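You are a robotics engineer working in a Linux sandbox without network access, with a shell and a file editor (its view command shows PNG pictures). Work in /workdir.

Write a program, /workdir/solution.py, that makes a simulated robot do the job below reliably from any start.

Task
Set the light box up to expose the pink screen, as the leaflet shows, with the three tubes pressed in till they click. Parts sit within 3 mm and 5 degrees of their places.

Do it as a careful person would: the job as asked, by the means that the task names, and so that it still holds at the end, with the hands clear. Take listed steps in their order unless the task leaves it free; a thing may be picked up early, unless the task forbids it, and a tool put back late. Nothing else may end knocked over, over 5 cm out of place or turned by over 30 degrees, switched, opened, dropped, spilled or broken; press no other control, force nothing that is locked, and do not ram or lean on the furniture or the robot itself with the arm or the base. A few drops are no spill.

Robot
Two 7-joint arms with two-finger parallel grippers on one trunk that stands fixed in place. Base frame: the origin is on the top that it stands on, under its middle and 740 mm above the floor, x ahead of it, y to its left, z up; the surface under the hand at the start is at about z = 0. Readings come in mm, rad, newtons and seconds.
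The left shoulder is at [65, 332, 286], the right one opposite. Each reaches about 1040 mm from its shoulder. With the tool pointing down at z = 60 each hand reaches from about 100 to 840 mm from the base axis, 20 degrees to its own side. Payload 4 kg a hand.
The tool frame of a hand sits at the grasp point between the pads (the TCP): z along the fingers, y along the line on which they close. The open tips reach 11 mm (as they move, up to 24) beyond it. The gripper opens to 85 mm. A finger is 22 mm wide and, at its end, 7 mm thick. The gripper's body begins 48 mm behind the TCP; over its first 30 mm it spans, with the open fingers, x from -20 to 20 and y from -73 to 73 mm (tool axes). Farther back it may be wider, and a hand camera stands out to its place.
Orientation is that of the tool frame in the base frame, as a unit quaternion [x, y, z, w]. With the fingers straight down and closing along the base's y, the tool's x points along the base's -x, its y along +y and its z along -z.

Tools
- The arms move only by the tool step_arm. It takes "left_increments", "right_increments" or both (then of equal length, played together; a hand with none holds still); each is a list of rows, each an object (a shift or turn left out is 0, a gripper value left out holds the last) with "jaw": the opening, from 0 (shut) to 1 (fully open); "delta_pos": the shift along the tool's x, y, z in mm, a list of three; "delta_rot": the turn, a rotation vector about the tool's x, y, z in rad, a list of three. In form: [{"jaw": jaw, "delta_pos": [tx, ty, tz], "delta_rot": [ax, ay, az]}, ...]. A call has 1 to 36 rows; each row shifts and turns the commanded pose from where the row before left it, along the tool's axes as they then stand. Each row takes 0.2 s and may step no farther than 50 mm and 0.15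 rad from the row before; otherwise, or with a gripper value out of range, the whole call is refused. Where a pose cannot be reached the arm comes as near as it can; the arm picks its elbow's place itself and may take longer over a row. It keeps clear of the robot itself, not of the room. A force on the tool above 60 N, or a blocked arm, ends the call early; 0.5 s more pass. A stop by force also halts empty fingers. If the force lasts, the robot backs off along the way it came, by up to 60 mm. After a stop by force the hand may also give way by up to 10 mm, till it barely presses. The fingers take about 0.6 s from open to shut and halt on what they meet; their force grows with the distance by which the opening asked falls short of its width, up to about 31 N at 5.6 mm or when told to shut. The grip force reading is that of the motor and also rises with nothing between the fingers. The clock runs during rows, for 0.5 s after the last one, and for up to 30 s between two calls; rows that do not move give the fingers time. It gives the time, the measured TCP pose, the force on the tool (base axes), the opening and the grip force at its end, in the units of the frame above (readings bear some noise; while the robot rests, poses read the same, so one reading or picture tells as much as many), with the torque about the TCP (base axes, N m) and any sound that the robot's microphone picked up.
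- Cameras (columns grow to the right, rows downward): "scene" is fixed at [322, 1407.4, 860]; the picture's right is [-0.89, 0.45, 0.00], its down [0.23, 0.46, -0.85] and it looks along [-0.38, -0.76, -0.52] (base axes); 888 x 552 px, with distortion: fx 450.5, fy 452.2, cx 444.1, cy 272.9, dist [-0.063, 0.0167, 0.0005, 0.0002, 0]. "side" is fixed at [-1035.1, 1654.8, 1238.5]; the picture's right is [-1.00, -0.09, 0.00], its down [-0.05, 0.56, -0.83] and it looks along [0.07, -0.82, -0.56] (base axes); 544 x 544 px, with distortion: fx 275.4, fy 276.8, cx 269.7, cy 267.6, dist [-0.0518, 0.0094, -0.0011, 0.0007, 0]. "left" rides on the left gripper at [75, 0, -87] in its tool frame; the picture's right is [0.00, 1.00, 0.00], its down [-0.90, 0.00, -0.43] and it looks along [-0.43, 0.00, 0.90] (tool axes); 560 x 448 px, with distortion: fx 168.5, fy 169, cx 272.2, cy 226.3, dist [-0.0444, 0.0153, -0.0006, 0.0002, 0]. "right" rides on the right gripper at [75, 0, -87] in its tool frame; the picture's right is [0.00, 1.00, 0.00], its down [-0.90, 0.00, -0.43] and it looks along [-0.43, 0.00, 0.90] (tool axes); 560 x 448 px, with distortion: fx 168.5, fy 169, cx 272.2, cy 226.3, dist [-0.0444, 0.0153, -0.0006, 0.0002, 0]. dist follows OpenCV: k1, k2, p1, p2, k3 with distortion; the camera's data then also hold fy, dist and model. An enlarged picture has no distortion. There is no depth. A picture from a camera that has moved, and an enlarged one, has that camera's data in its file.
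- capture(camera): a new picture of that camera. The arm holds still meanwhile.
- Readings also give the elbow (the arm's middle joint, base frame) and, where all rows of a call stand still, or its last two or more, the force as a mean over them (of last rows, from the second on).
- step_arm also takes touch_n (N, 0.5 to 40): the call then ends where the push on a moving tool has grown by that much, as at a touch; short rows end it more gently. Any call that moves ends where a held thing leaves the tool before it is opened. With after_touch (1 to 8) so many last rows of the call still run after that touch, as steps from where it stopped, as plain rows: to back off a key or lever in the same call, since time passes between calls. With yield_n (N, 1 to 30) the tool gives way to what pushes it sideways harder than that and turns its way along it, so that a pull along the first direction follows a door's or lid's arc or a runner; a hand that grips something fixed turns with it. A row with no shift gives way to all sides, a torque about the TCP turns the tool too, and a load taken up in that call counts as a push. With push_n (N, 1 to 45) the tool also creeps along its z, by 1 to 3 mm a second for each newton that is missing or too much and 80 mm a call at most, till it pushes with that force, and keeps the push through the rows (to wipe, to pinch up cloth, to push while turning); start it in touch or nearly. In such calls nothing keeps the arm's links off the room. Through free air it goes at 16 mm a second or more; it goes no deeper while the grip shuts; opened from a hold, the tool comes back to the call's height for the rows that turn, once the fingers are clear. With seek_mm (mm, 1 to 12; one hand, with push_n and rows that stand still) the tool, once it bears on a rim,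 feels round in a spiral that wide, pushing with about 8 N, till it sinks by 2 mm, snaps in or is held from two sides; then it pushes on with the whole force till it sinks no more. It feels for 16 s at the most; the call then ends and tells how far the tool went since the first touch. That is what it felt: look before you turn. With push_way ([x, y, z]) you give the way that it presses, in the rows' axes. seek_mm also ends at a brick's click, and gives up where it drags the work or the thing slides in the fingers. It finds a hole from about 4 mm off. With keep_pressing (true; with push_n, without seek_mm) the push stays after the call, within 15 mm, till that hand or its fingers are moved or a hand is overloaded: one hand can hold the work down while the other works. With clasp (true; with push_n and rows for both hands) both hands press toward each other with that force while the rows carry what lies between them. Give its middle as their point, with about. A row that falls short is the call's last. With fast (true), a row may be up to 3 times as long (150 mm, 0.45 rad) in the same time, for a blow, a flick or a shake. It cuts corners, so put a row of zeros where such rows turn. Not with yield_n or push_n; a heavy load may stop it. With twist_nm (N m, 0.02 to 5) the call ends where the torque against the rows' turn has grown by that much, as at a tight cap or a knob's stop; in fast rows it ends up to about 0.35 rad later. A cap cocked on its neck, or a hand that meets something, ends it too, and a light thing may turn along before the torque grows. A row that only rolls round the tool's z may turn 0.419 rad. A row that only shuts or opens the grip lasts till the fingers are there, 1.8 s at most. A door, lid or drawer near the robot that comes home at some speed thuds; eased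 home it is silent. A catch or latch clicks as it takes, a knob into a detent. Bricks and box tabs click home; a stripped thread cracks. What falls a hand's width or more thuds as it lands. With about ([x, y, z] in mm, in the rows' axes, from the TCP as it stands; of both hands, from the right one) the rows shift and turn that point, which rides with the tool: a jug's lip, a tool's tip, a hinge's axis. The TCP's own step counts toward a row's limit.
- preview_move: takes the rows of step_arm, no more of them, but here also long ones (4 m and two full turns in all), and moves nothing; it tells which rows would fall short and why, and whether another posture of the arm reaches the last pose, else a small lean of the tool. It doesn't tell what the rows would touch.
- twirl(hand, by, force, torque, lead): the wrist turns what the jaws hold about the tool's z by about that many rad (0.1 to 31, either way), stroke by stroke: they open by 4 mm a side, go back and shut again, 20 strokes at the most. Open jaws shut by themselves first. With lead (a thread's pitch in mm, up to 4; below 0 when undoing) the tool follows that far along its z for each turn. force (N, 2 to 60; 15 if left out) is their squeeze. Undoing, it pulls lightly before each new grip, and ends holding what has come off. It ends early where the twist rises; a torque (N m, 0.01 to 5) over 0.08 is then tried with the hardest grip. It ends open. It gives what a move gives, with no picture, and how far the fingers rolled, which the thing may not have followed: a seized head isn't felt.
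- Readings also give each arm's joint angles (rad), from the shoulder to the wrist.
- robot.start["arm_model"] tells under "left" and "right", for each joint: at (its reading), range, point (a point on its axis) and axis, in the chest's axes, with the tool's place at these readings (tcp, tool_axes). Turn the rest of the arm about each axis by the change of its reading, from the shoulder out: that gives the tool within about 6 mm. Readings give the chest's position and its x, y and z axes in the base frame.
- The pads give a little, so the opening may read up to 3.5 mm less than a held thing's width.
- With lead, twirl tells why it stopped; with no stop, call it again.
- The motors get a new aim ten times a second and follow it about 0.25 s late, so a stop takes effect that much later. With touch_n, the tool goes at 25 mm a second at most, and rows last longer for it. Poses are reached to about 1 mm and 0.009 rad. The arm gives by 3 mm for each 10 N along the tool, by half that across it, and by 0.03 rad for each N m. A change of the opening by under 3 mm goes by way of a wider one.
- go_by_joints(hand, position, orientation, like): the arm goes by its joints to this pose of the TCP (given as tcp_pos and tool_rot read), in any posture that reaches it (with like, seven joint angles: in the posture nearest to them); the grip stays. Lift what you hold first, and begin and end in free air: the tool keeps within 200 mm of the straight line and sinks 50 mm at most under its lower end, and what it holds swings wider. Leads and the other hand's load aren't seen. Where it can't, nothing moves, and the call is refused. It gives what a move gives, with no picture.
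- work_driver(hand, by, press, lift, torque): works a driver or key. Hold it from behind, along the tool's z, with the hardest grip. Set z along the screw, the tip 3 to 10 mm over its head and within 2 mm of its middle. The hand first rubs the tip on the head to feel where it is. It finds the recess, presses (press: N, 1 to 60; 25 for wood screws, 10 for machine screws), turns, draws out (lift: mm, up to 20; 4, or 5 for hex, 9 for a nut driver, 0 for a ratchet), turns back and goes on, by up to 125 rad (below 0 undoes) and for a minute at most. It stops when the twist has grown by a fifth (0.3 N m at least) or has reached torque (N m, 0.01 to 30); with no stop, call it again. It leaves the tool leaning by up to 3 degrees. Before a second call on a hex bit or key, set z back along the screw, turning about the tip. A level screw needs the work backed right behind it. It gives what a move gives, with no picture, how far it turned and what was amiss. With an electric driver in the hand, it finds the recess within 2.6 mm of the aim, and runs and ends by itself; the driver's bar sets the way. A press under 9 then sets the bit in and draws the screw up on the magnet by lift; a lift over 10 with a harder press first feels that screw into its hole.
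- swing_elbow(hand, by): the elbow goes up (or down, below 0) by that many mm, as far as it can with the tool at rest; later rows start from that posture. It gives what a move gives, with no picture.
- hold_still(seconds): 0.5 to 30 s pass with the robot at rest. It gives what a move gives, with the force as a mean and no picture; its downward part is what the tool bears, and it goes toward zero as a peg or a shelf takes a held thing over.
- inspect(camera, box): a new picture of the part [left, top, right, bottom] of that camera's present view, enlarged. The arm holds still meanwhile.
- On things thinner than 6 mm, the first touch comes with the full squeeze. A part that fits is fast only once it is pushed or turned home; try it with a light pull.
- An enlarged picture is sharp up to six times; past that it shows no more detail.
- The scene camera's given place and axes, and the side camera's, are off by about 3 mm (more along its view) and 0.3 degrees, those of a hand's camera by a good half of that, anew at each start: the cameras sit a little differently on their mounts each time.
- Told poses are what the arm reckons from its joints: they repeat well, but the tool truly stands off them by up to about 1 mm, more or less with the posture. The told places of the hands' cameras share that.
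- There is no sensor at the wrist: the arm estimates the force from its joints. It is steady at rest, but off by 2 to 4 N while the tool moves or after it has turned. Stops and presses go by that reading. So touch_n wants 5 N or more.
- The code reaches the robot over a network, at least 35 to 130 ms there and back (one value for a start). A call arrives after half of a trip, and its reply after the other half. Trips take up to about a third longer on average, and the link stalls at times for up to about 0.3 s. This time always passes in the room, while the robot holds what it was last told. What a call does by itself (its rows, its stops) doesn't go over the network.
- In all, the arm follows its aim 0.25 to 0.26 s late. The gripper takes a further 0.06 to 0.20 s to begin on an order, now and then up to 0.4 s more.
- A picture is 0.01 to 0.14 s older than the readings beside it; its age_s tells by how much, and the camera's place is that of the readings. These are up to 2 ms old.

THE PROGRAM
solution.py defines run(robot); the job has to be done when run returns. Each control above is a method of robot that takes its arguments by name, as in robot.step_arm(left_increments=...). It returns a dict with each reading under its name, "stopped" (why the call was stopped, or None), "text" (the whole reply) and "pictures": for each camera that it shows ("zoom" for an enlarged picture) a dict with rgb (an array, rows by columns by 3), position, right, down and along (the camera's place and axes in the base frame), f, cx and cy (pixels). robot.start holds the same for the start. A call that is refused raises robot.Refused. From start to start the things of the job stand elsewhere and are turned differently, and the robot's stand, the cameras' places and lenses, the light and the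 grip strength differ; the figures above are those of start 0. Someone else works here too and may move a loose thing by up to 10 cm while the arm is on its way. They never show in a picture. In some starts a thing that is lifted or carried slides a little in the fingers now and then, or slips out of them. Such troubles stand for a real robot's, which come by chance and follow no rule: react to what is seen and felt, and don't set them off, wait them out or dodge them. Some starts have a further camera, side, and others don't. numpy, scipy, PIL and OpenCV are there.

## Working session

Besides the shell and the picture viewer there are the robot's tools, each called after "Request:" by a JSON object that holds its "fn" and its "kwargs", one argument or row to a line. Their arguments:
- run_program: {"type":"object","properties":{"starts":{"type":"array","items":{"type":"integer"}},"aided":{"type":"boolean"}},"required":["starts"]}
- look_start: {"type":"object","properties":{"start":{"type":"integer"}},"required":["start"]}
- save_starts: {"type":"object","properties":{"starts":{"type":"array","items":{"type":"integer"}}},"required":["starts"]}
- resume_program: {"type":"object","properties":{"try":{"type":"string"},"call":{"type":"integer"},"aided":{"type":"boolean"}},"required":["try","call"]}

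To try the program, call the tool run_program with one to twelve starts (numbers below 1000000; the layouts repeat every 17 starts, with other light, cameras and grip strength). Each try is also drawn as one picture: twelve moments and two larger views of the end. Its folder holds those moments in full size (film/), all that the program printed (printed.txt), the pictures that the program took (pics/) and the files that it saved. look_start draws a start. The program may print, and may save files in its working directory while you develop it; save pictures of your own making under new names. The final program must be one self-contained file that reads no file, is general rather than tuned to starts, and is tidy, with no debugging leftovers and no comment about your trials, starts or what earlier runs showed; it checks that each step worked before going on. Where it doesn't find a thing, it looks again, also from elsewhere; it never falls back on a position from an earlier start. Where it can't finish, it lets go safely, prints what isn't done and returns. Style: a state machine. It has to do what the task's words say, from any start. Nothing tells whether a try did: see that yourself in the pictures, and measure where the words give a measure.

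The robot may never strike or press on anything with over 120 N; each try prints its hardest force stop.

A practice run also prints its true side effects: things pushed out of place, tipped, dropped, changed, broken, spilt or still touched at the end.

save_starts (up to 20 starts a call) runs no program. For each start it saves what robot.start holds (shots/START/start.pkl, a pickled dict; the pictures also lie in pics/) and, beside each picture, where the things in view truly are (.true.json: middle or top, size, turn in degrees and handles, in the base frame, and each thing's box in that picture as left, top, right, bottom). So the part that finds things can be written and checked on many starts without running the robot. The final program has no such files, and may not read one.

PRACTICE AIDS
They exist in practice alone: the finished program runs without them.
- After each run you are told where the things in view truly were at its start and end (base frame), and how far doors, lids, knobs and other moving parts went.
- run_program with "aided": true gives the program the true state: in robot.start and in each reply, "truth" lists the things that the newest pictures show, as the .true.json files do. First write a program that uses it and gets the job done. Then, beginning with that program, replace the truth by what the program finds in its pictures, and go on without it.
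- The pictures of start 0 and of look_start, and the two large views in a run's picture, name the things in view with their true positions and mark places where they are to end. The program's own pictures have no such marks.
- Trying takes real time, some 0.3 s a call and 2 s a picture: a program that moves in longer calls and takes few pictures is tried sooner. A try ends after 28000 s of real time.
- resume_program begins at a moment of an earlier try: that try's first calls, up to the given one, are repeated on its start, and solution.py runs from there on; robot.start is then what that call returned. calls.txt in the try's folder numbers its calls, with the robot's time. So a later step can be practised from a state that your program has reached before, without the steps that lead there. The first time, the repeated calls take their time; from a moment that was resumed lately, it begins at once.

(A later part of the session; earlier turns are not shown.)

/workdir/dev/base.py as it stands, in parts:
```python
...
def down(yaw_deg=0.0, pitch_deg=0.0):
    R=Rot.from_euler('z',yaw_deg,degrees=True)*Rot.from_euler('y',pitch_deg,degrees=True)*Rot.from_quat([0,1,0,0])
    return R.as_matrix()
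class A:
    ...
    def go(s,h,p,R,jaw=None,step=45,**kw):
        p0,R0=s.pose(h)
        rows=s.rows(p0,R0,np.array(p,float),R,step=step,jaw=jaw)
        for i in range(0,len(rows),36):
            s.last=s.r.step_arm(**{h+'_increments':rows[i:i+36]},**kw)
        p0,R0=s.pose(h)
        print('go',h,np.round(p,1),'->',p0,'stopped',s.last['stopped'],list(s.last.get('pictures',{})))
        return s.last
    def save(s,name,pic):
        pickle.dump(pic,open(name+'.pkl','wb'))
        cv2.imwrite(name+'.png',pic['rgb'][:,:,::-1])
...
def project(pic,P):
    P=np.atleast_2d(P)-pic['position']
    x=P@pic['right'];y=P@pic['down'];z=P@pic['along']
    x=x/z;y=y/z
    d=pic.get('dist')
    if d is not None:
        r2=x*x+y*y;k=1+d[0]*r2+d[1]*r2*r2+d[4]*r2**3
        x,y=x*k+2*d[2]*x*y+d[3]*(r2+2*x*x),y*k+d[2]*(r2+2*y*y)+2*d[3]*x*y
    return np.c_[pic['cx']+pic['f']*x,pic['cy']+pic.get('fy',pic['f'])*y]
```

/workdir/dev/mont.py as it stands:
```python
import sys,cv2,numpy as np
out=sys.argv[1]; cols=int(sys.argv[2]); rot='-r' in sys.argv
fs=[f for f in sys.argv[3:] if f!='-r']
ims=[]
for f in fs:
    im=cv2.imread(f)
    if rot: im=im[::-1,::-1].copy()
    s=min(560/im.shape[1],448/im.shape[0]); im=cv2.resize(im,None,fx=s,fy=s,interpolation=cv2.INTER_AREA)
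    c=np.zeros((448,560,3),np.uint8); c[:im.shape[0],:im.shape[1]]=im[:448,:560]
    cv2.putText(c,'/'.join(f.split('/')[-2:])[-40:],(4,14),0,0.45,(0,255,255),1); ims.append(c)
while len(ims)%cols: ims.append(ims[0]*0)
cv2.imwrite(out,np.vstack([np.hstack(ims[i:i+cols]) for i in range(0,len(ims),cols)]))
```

View /workdir/pics/leaf.png

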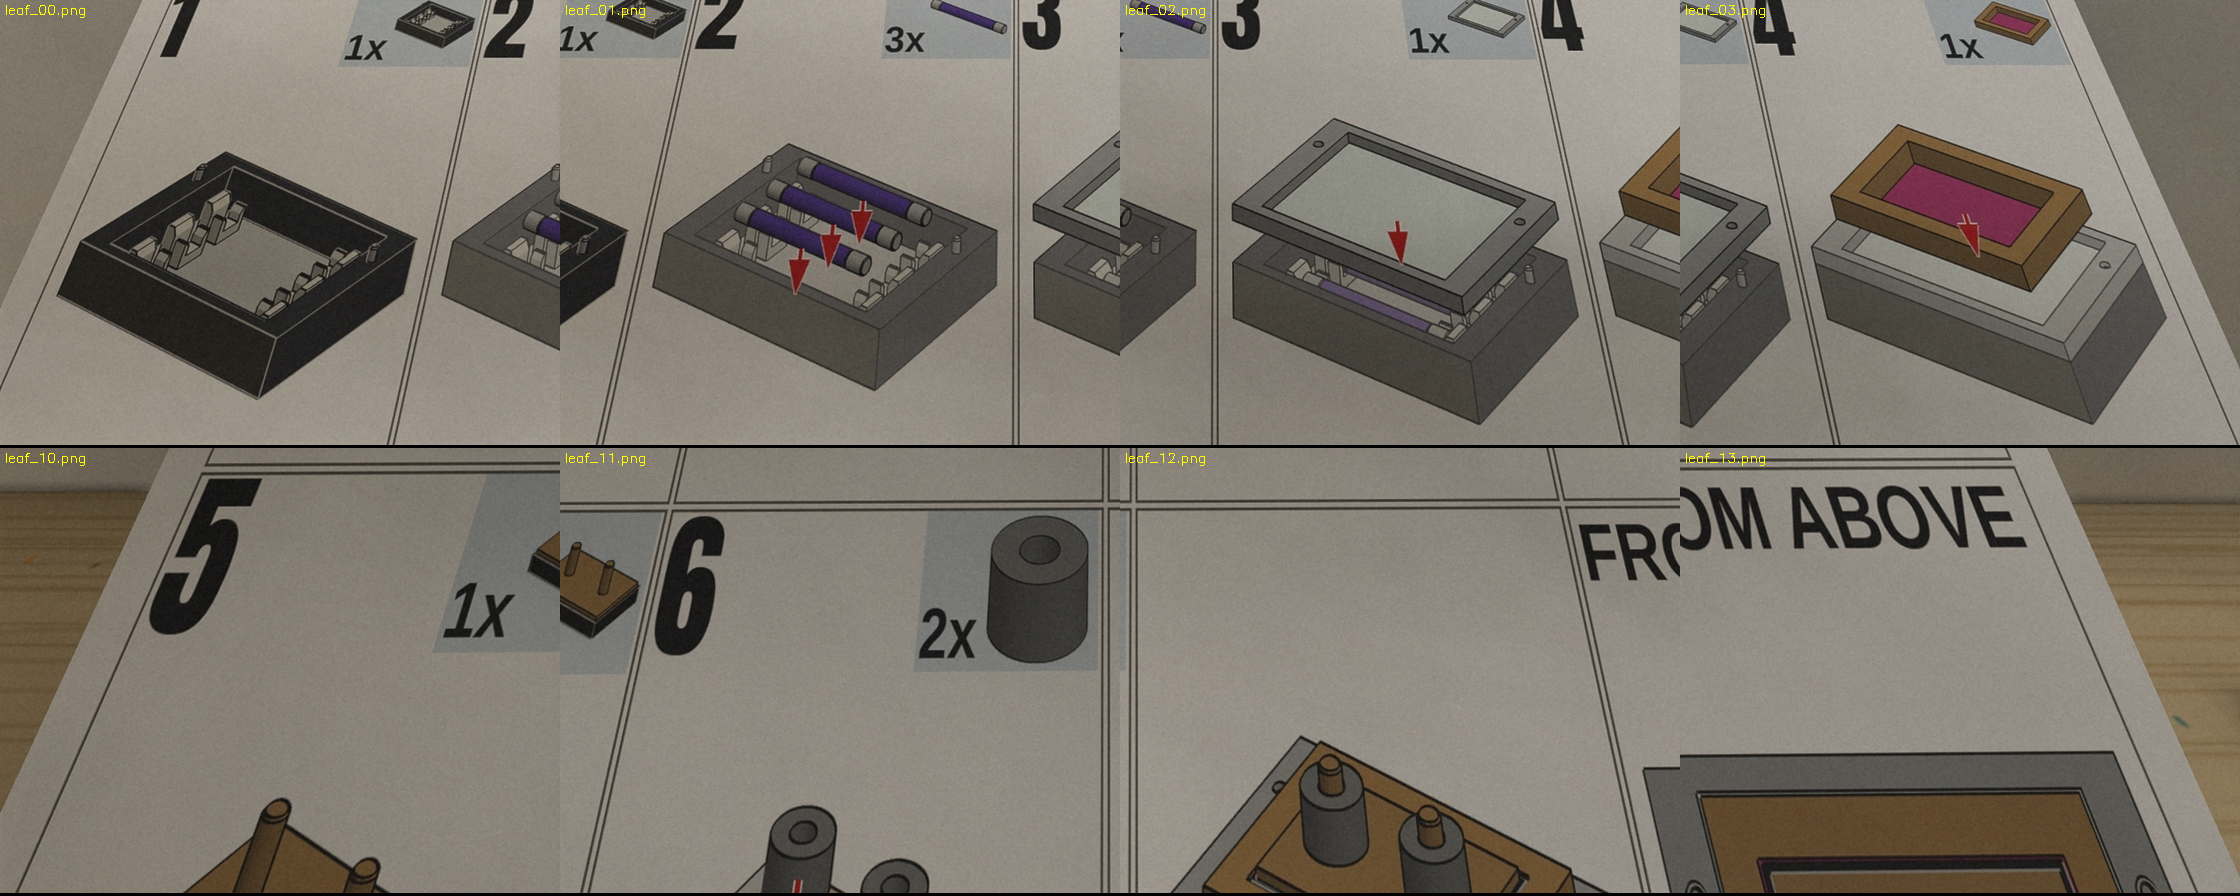

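View /workdir/pics/box.png

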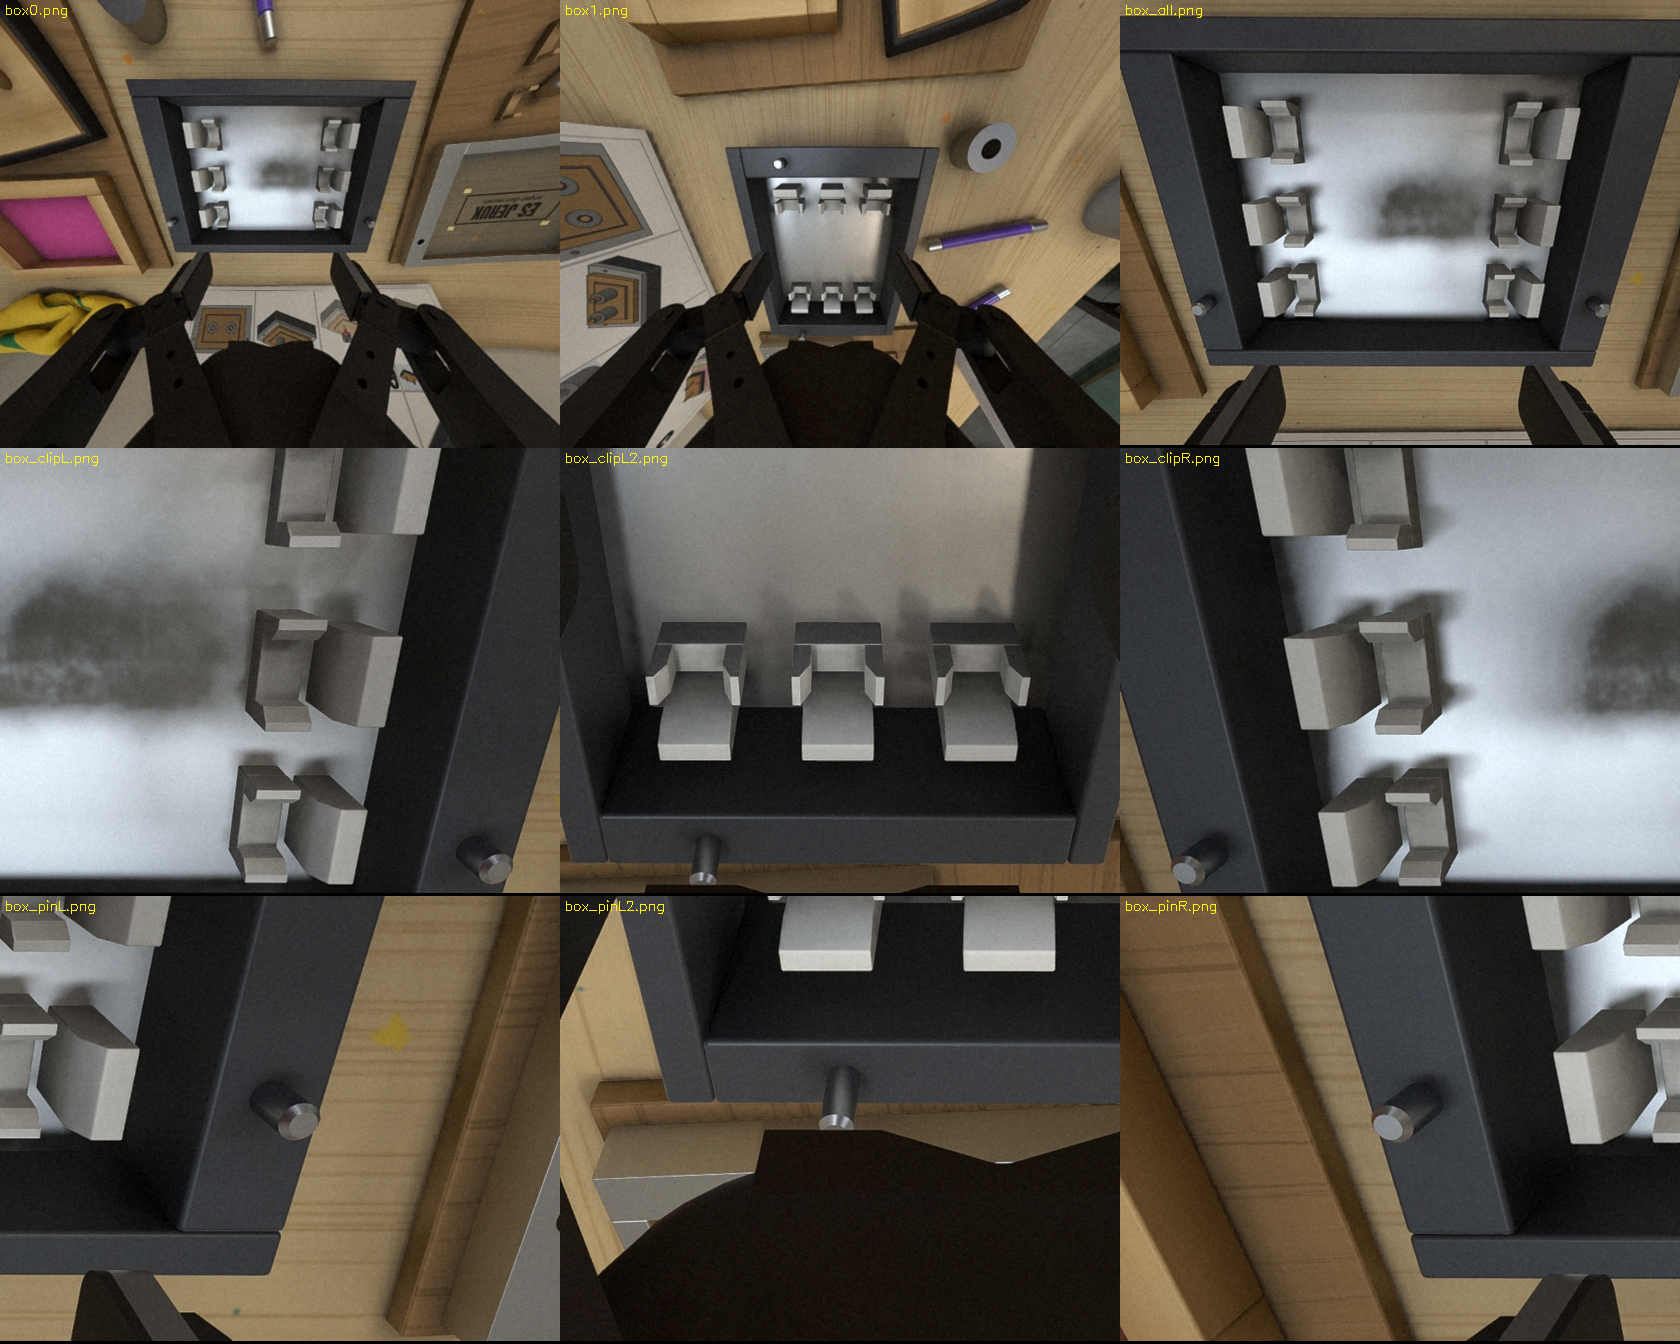

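View /workdir/pics/parts.png

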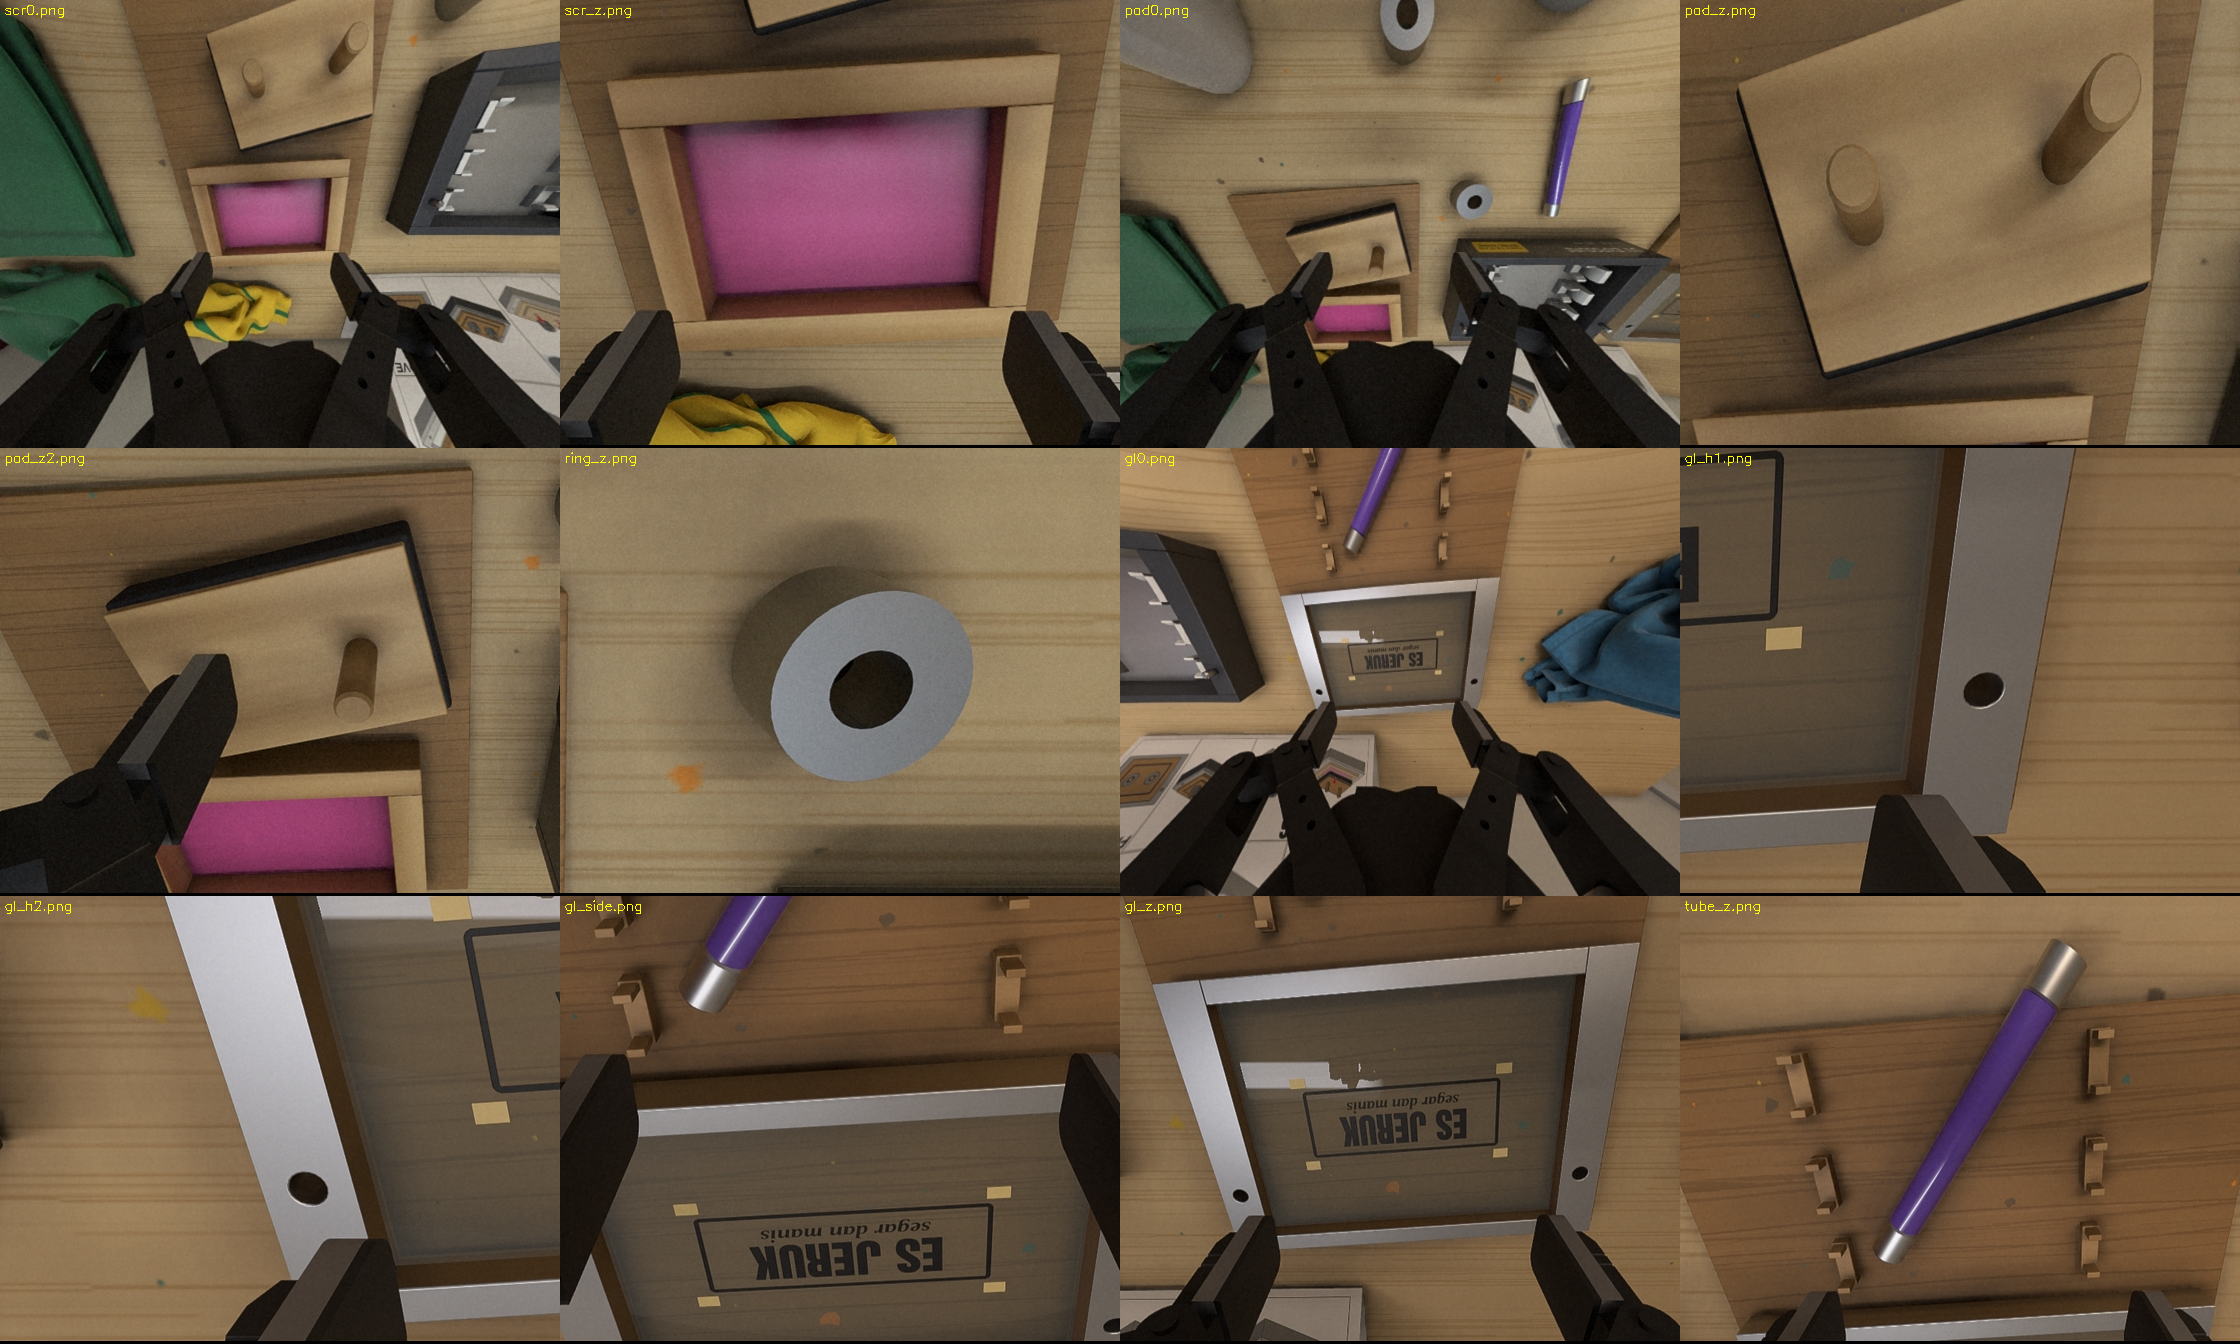

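```bash
cd /workdir; cat > dev/ortho.py <<'EOF'
import sys; sys.path.insert(0,'/workdir/dev')
from base import *
def ortho(pic,c,yaw,z,hw,hh,s,grid=10,label=True):
    # u (image right) = local x (yaw), v (image up) = local y
    a=np.radians(yaw); ex=np.array([np.cos(a),np.sin(a),0]); ey=np.array([-np.sin(a),np.cos(a),0])
    u=np.arange(-hw,hw,1/s); v=np.arange(hh,-hh,-1/s)
    U,V=np.meshgrid(u,v)
    P=np.array([c[0],c[1],z])+U[...,None]*ex+V[...,None]*ey
    q=project(pic,P.reshape(-1,3)).reshape(*U.shape,2).astype(np.float32)
    im=cv2.remap(pic['rgb'],q[...,0],q[...,1],cv2.INTER_CUBIC)[:,:,::-1].copy()
    im=np.clip(255*(im/255.)**0.7,0,255).astype(np.uint8)
    if grid:
        ov=im.copy()
        for g in range(-int(hw//grid)*grid,int(hw)+1,grid):
            x=int(round((g+hw)*s)); cv2.line(ov,(x,0),(x,im.shape[0]),(0,255,0),1)
            if g%(2*grid)==0: cv2.putText(im,str(g),(x+2,12),0,0.4,(0,255,255),1);cv2.putText(ov,str(g),(x+2,12),0,0.4,(0,255,255),1)
        for g in range(-int(hh//grid)*grid,int(hh)+1,grid):
            y=int(round((hh-g)*s)); cv2.line(ov,(0,y),(im.shape[1],y),(0,255,0),1)
            if g%(2*grid)==0: cv2.putText(im,str(g),(2,y-2),0,0.4,(0,255,255),1);cv2.putText(ov,str(g),(2,y-2),0,0.4,(0,255,255),1)
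        im=cv2.addWeighted(im,0.75,ov,0.25,0)
    return im
def L(f): return pickle.load(open(f+'.pkl','rb'))
def ray(pic,uv):
    uv=np.atleast_2d(np.array(uv,float))
    x=(uv[:,0]-pic['cx'])/pic['f'];y=(uv[:,1]-pic['cy'])/pic.get('fy',pic['f'])
    if pic.get('dist') is not None:
        q=cv2.undistortPoints(np.c_[x,y][:,None,:],np.eye(3),np.array(pic['dist']))[:,0]; x,y=q[:,0],q[:,1]
    d=x[:,None]*pic['right']+y[:,None]*pic['down']+pic['along']
    return d/np.linalg.norm(d,axis=1)[:,None]
def onz(pic,uv,z):
    d=ray(pic,uv); return pic['position']+d*((z-pic['position'][2])/d[:,2])[:,None]
def tri(*obs):
    A_=np.zeros((3,3));b=np.zeros(3)
    for pic,uv in obs:
        d=ray(pic,uv)[0];M=np.eye(3)-np.outer(d,d);A_+=M;b+=M@pic['position']
    return np.linalg.solve(A_,b)
EOF
python3 -c "
from dev.ortho import *
d='runs/003_start0/'
a=ortho(L(d+'box0'),[361,65],-90,50,135,100,4)
b=ortho(L(d+'gl_z'),[398,382],-86,25,135,100,4)
c=ortho(L(d+'scr_z'),[435,-227],-87,33,135,100,4)
e=ortho(L(d+'pad_z'),[286,-204],104,33,135,100,4)
cv2.imwrite('pics/o.png',np.vstack([np.hstack([a,b]),np.hstack([c,e])]))
"; cd runs/002_start0;  python3 ../../dev/mont.py ../../pics/leaf.png 4 -r leaf_1?.png
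```

```text
(no output)
```

View /workdir/pics/o.png

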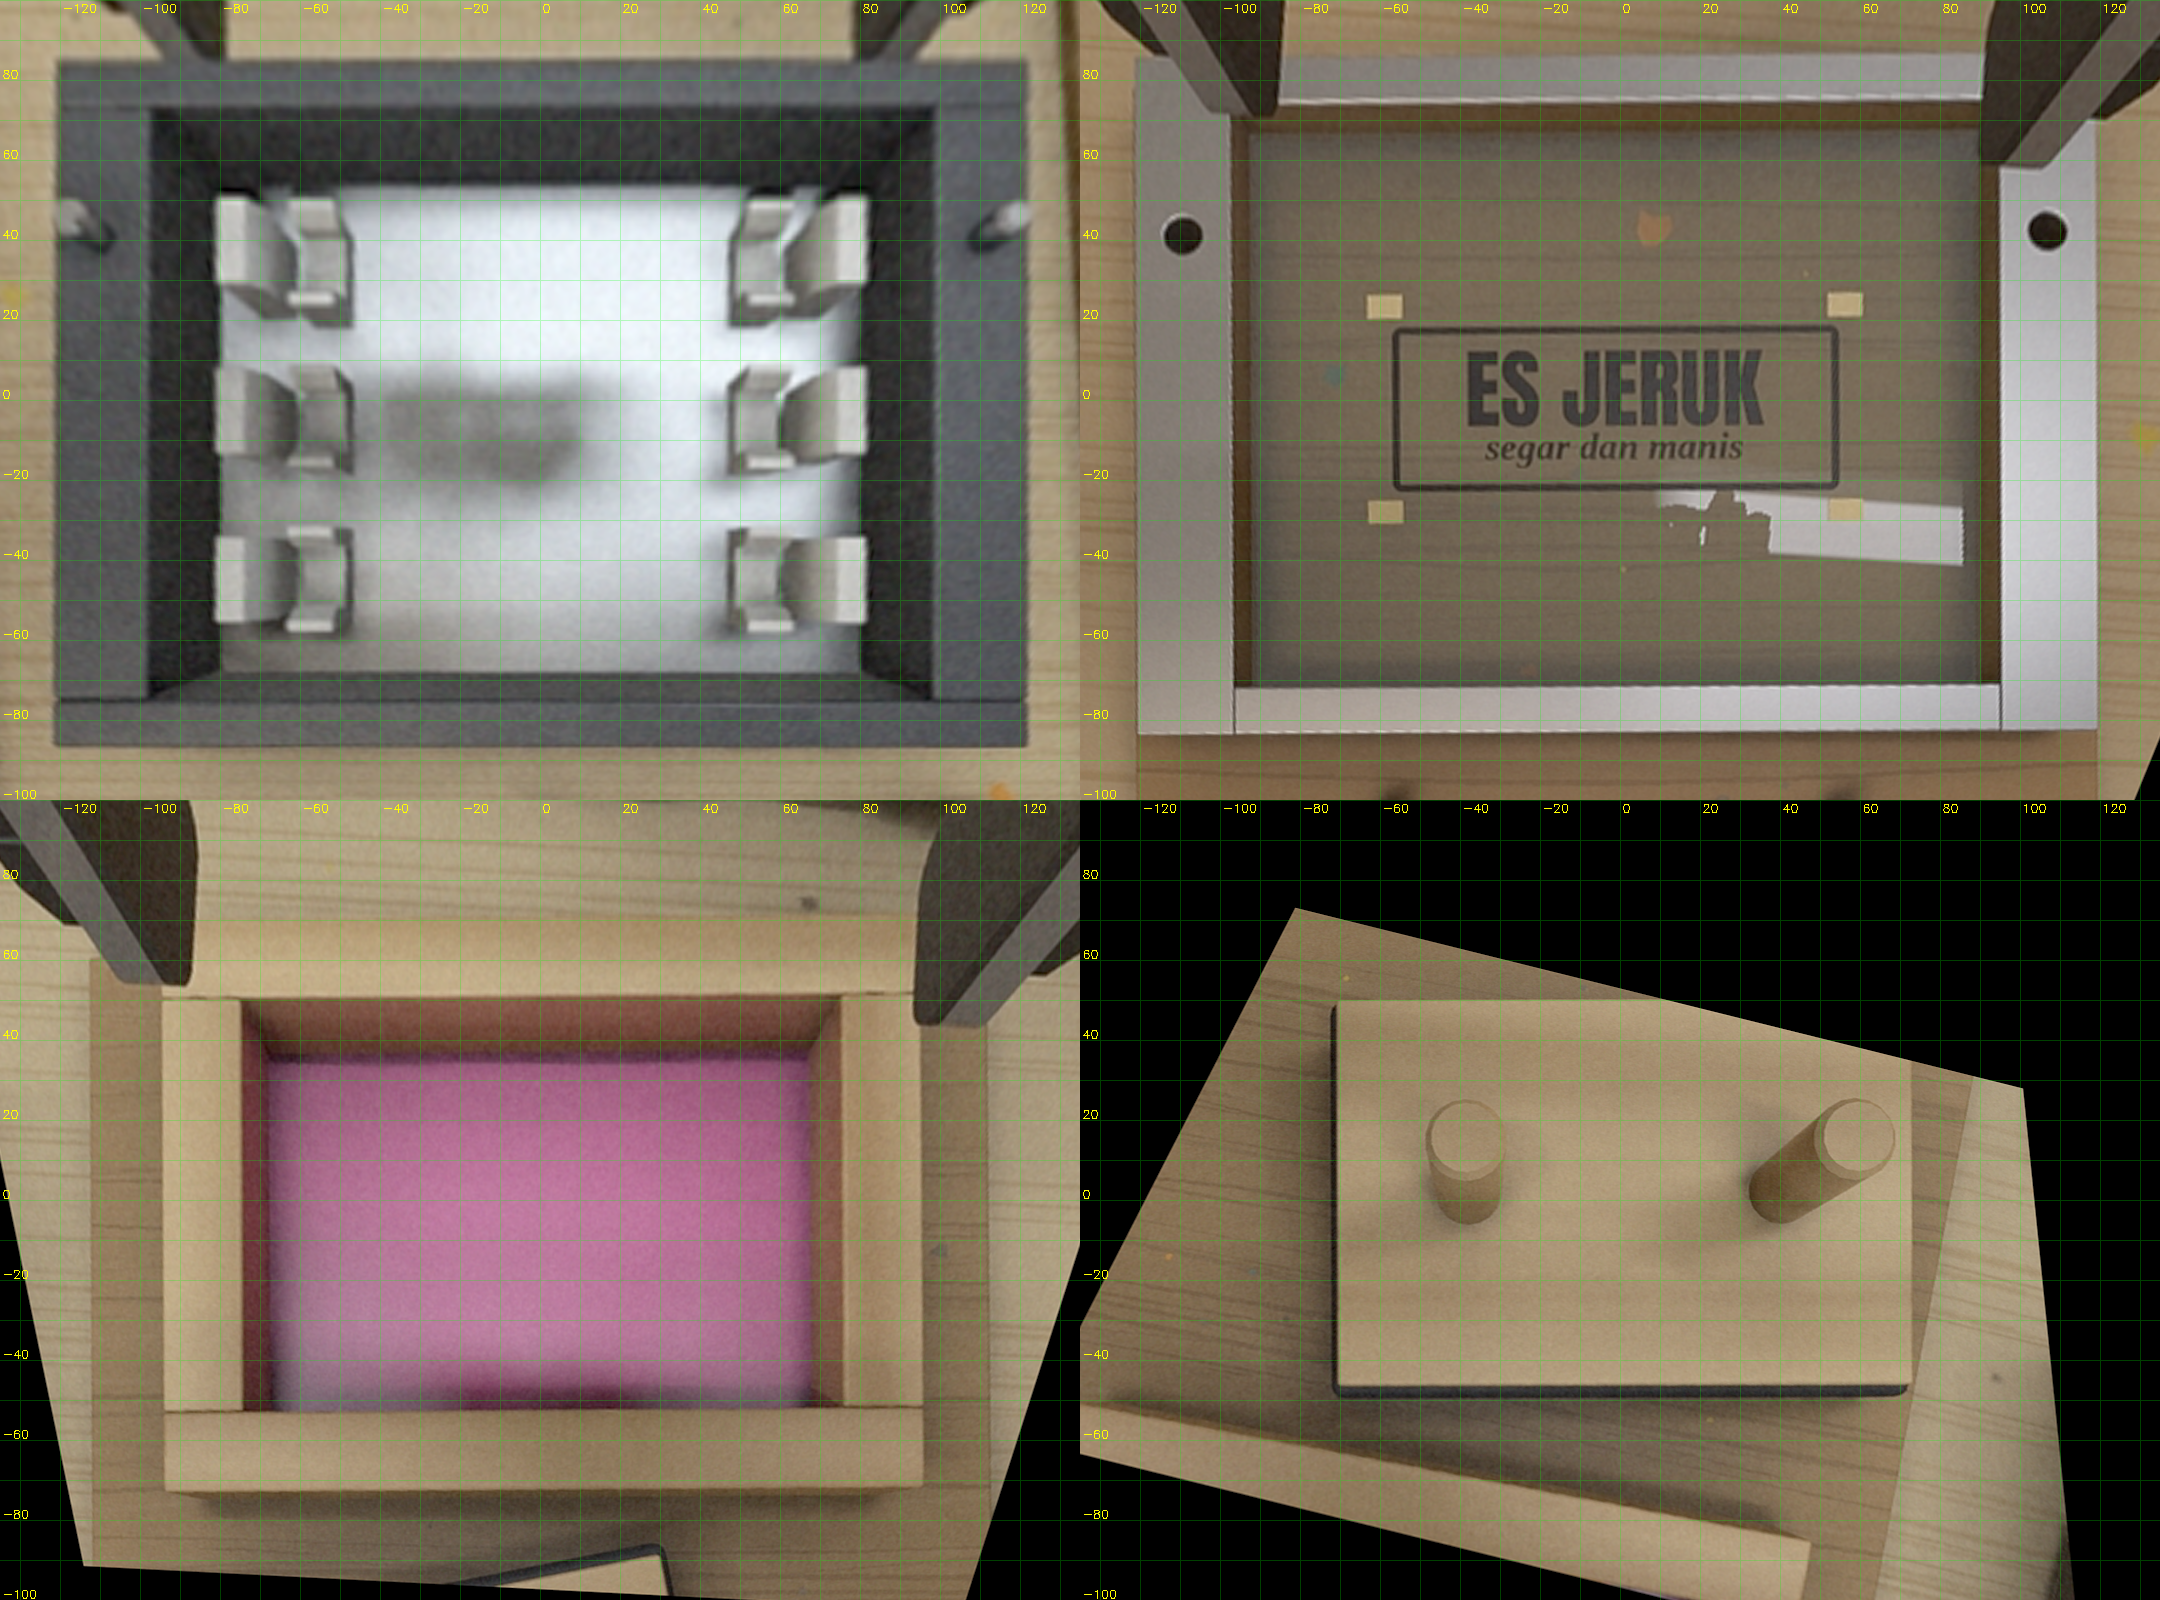

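View /workdir/pics/leaf.png

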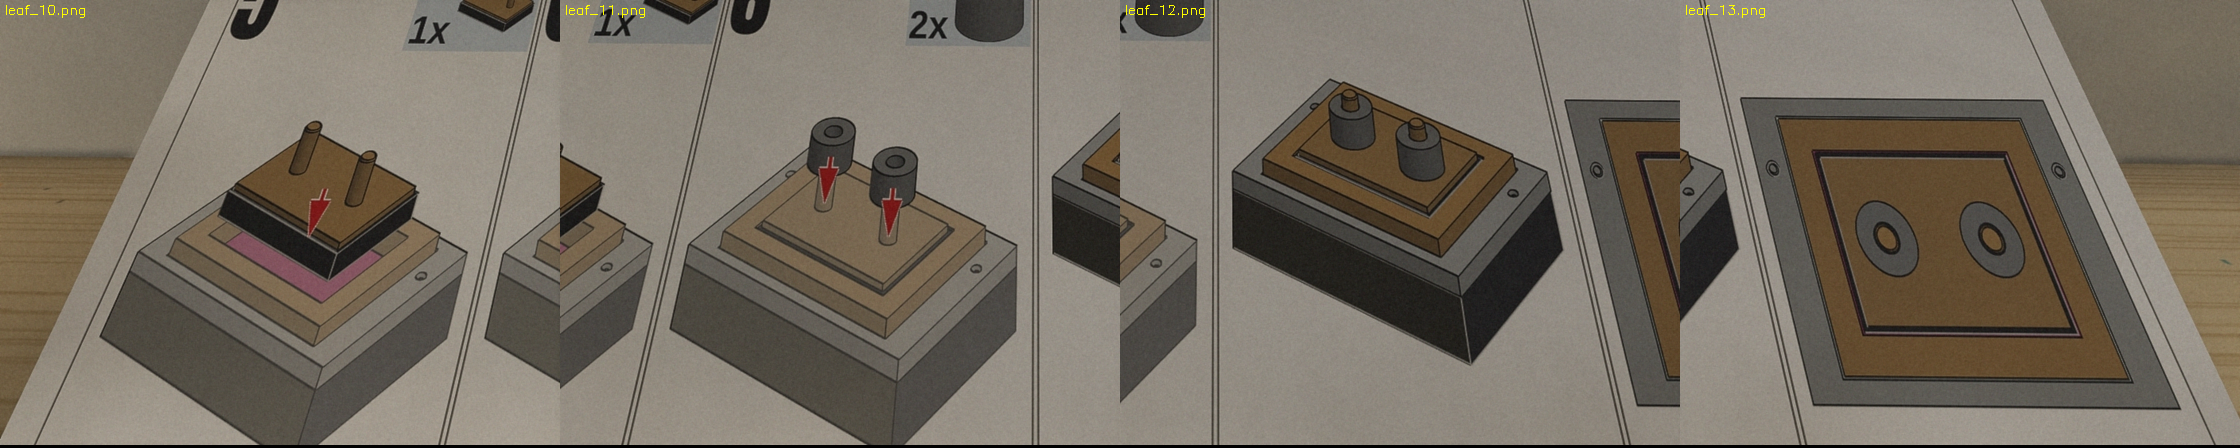

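```bash
cd /workdir
cat dev/base.py > solution.py; cat >> solution.py <<'EOF'
def zoombox(a,h,pic,P,name):
    c=project(pic,P); lo=c.min(0)-4; hi=c.max(0)+4
    r=a.r.inspect(camera=h,box=[int(max(0,lo[0])),int(max(0,lo[1])),int(min(560,hi[0])),int(min(448,hi[1]))])
    z=r['pictures']['zoom']; z['state']={k:v for k,v in a.last.items() if k not in('pictures','text')}; z['hand']=h; a.save(name,z)
def cap(a,h,name):
    r=a.r.capture(camera=h); z=r['pictures'][h]; z['state']={k:v for k,v in a.last.items() if k not in('pictures','text')}; z['hand']=h; a.save(name,z); return z
def run(robot):
    a=A(robot)
    box=[t for t in robot.start['truth'] if t['name']=='light box'][0]['centre']
    B=np.array([box[0],box[1],0.]); C=np.array([B+[x,y,z] for x in(-85,85) for y in(-120,120) for z in(0,65)])
    for h,o,s in(('right','left',1),('left','right',-1)):
        a.go(o,[380,s*520,330],down(0))
        for i,(yaw,z,back) in enumerate([(0,260,-60),(0,130,-50),(60*s,150,-50),(-60*s,150,-50),(-120*s,150,-50),(-170*s,200,-50)]):
            R=down(yaw); p=B+[0,0,z]+R[:,0]*back
            a.go(h,p,R,jaw=1)
            a.last=robot.hold_still(seconds=0.5)
            pic=cap(a,h,f'cal_{h}_{i}'); zoombox(a,h,pic,C,f'calz_{h}_{i}')
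        a.go(h,B+[0,0,300],down(-60*s))
    a.go('right',[400,-300,400],down(0)); a.go('left',[400,150,350],down(0))
    a.go('right',[400,-100,380],(Rot.from_euler('x',70,degrees=True)*Rot.from_matrix(down(90))).as_matrix())
    for yaw in(0,90):
        for jaw in(1,0.4,0):
            a.go('left',[400,150,350],down(-yaw),jaw=jaw); a.last=robot.hold_still(seconds=0.5)
            pic=cap(a,'right',f'grip_{yaw}_{int(jaw*10)}')
            zoombox(a,'right',pic,np.array([[400+x,150,350+z] for x in(-130,130) for z in(-30,200)]),f'gripz_{yaw}_{int(jaw*10)}')
            if yaw==0: 
                pic=cap(a,'left',f'own_{int(jaw*10)}')
                zoombox(a,'left',pic,np.array([[400+x,150+y,350+z] for x in(-12,12) for y in(-55,55) for z in(-25,30)]),f'ownz_{int(jaw*10)}')
EOF
```

```text
(no output)
```

Request:
{"fn": "run_program", "kwargs": {
  "starts": [0,3],
  "aided": true
}}

```text
start 0: the program ran to its end; ended at 74 s after 85 calls; force stops 0; side effects: none; picture: runs/004_start0/film.png
truly, at the start (base frame, mm): framed film glass middle [398.0, 382.0, 17.0], turned -86.0 degrees; coated screen middle [435.0, -227.0, 21.0], turned -87.0 degrees; pressure pad middle [286.0, -204.0, 43.0], turned 104.0 degrees; ring weight middle [61.0, -139.0, 14.0], turned 61.0 degrees; ring weight middle [215.0, -54.0, 14.0], turned -136.0 degrees; lamp tube middle [167.0, 48.0, 8.0], turned -167.0 degrees; lamp tube middle [135.0, 196.0, 8.0], turned 49.0 degrees; lamp tube middle [219.0, 374.0, 17.0], turned 148.0 degrees; tube board middle [334.0, 378.0, 12.0], turned -86.0 degrees; light box middle [361.0, 65.0, 33.0], turned -90.0 degrees; pad board middle [360.0, -232.0, 5.0], turned -87.0 degrees; light box leaflet middle [644.0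, 140.0, 133.0], turned -89.0 degrees; blue t-shirt middle [380.0, 682.0, 36.0], its own corners (two of the hem, then the upper outer ends) [[301.0, 683.0, 2.0], [373.0, 693.0, 2.0], [427.0, 590.0, 1.0], [325.0, 765.0, 1.0]], the middle of its top edge [463.0, 669.0, 5.0], 19% lying open
truly, at the end (base frame, mm): framed film glass middle [398.0, 382.0, 17.0], turned -86.0 degrees; coated screen middle [435.0, -227.0, 21.0], turned -87.0 degrees; pressure pad middle [286.0, -204.0, 43.0], turned 104.0 degrees; ring weight middle [61.0, -139.0, 14.0], turned 61.0 degrees; ring weight middle [215.0, -54.0, 14.0], turned -136.0 degrees; lamp tube middle [167.0, 48.0, 8.0], turned -167.0 degrees; lamp tube middle [135.0, 196.0, 8.0], turned 49.0 degrees; lamp tube middle [219.0, 374.0, 17.0], turned 148.0 degrees; light box middle [361.0, 65.0, 33.0], turned -90.0 degrees; light box leaflet middle [644.0, 140.0, 133.0], turned -89.0 degrees; pad board middle [360.0, -232.0, 5.0], turned -87.0 degrees; tube board middle [334.0, 378.0, 12.0], turned -86.0 degrees
go left [380 520 330] -> [380.2 520.5 330.4] stopped None []
go right [421.  65. 260.] -> [421.   64.7 259. ] stopped None []
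go right [411.  65. 130.] -> [411.4  64.9 129.9] stopped None []
go right [386.  108.3 150. ] -> [386.3 108.4 150.3] stopped None []
go right [386.   21.7 150. ] -> [385.9  21.4 150. ] stopped None []
go right [336.   21.7 150. ] -> [336.   21.5 150.4] stopped None []
go right [311.8  56.3 200. ] -> [311.6  56.7 200.5] stopped None []
go right [361.  65. 300.] -> [361.9  65.1 299.3] stopped None []
go right [ 380 -520  330] -> [ 378.7 -521.4  328.2] stopped None []
go left [421.  65. 260.] -> [420.4  64.4 259.6] stopped None []
go left [411.  65. 130.] -> [411.3  65.5 130.2] stopped None []
go left [386.   21.7 150. ] -> [387.1  21.5 150.2] stopped None []
go left [386.  108.3 150. ] -> [385.6  89.2 149.6] stopped None []
go left [336.  108.3 150. ] -> [385.1  90.5 149.6] stopped None []
go left [311.8  73.7 200. ] -> [384.2  90.7 149.8] stopped None []
go left [361.  65. 300.] -> [383.8  91.8 152.5] stopped None []
go right [ 400 -300  400] -> [ 399.  -299.1  400.3] stopped None []
go left [400 150 350] -> [398.9 151.5 350.4] stopped None []
go right [ 400 -100  380] -> [ 400.2 -100.3  380. ] stopped None []
go left [400 150 350] -> [400.1 149.5 350.4] stopped None []
go left [400 150 350] -> [400.7 150.2 350.3] stopped None []
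go left [400 150 350] -> [399.7 150.7 350.6] stopped None []
go left [400 150 350] -> [400.4 149.9 349.2] stopped None []
go left [400 150 350] -> [399.7 149.6 350.5] stopped None []
go left [400 150 350] -> [399.7 149.6 350.4] stopped None []

start 3: the program ran to its end; ended at 84 s after 85 calls; force stops 0; side effects: none; picture: runs/004_start3/film.png
truly, at the start (base frame, mm): framed film glass middle [431.0, 380.0, 17.0], turned -90.0 degrees; coated screen middle [436.0, -226.0, 21.0], turned -90.0 degrees; pressure pad middle [271.0, -181.0, 43.0], turned -90.0 degrees; ring weight middle [154.0, -105.0, 14.0], turned -64.0 degrees; ring weight middle [74.0, -119.0, 14.0], turned -26.0 degrees; lamp tube middle [197.0, 290.0, 15.0], turned -163.0 degrees; lamp tube middle [155.0, 69.0, 8.0], turned 140.0 degrees; lamp tube middle [147.0, 375.0, 8.0], turned -81.0 degrees; tube board middle [366.0, 380.0, 12.0], turned -90.0 degrees; light box leaflet middle [641.0, 64.0, 133.0], turned -90.0 degrees; light box middle [361.0, 65.0, 33.0], turned -90.0 degrees; pad board middle [361.0, -225.0, 5.0], turned -90.0 degrees; yellow towel middle [618.0, -311.0, 26.0], its own corners [[628.0, -323.0, 3.0], [631.0, -422.0, 28.0], [616.0, -395.0, 52.0], [680.0, -198.0, 10.0]], 21% lying open
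truly, at the end (base frame, mm): framed film glass middle [431.0, 380.0, 17.0], turned -90.0 degrees; coated screen middle [436.0, -226.0, 21.0], turned -90.0 degrees; pressure pad middle [271.0, -181.0, 43.0], turned -90.0 degrees; ring weight middle [154.0, -105.0, 14.0], turned -64.0 degrees; ring weight middle [74.0, -119.0, 14.0], turned -26.0 degrees; lamp tube middle [197.0, 290.0, 15.0], turned -163.0 degrees; lamp tube middle [155.0, 69.0, 8.0], turned 140.0 degrees; lamp tube middle [147.0, 375.0, 8.0], turned -81.0 degrees; light box middle [361.0, 65.0, 33.0], turned -90.0 degrees; light box leaflet middle [641.0, 64.0, 133.0], turned -90.0 degrees; pad board middle [361.0, -225.0, 5.0], turned -90.0 degrees; tube board middle [366.0, 380.0, 12.0], turned -90.0 degrees
go left [380 520 330] -> [380.  520.1 329.9] stopped None []
go right [421.  65. 260.] -> [420.9  63.9 260.3] stopped None []
go right [411.  65. 130.] -> [411.   65.1 129.9] stopped None []
go right [386.  108.3 150. ] -> [386.  108.8 149.3] stopped None []
go right [386.   21.7 150. ] -> [386.2  22.1 151.3] stopped None []
go right [336.   21.7 150. ] -> [335.6  20.8 150.7] stopped None []
go right [311.8  56.3 200. ] -> [311.3  56.5 199.9] stopped None []
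go right [361.  65. 300.] -> [361.1  65.1 299.9] stopped None []
go right [ 380 -520  330] -> [ 380.5 -518.4  329.2] stopped None []
go left [421.  65. 260.] -> [420.8  65.9 260. ] stopped None []
go left [411.  65. 130.] -> [411.5  64.4 129. ] stopped None []
go left [386.   21.7 150. ] -> [385.9  22.1 150.7] stopped None []
go left [386.  108.3 150. ] -> [386.6 107.9 150.5] stopped None []
go left [336.  108.3 150. ] -> [335.5 108.6 149.8] stopped None []
go left [311.8  73.7 200. ] -> [312.   73.8 200. ] stopped None []
go left [361.  65. 300.] -> [360.5  64.5 299.6] stopped None []
go right [ 400 -300  400] -> [ 398.5 -299.7  400.4] stopped None []
go left [400 150 350] -> [398.6 149.8 350. ] stopped None []
go right [ 400 -100  380] -> [ 401.2 -100.1  378.2] stopped None []
go left [400 150 350] -> [400.1 150.2 349.9] stopped None []
go left [400 150 350] -> [400.  150.2 349.7] stopped None []
go left [400 150 350] -> [400.1 149.9 350.7] stopped None []
go left [400 150 350] -> [398.4 149.7 349.3] stopped None []
go left [400 150 350] -> [397.9 148.6 348.4] stopped None []
go left [400 150 350] -> [396.9 149.  348.2] stopped None []
```

```bash
cd /workdir; ls runs; cd runs/004_start0; python3 ../../dev/mont.py ../../pics/m.png 4 gripz*.png ownz_10.png ownz_0.png
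```

```text
002_start0
003_start0
004_start0
004_start3
```

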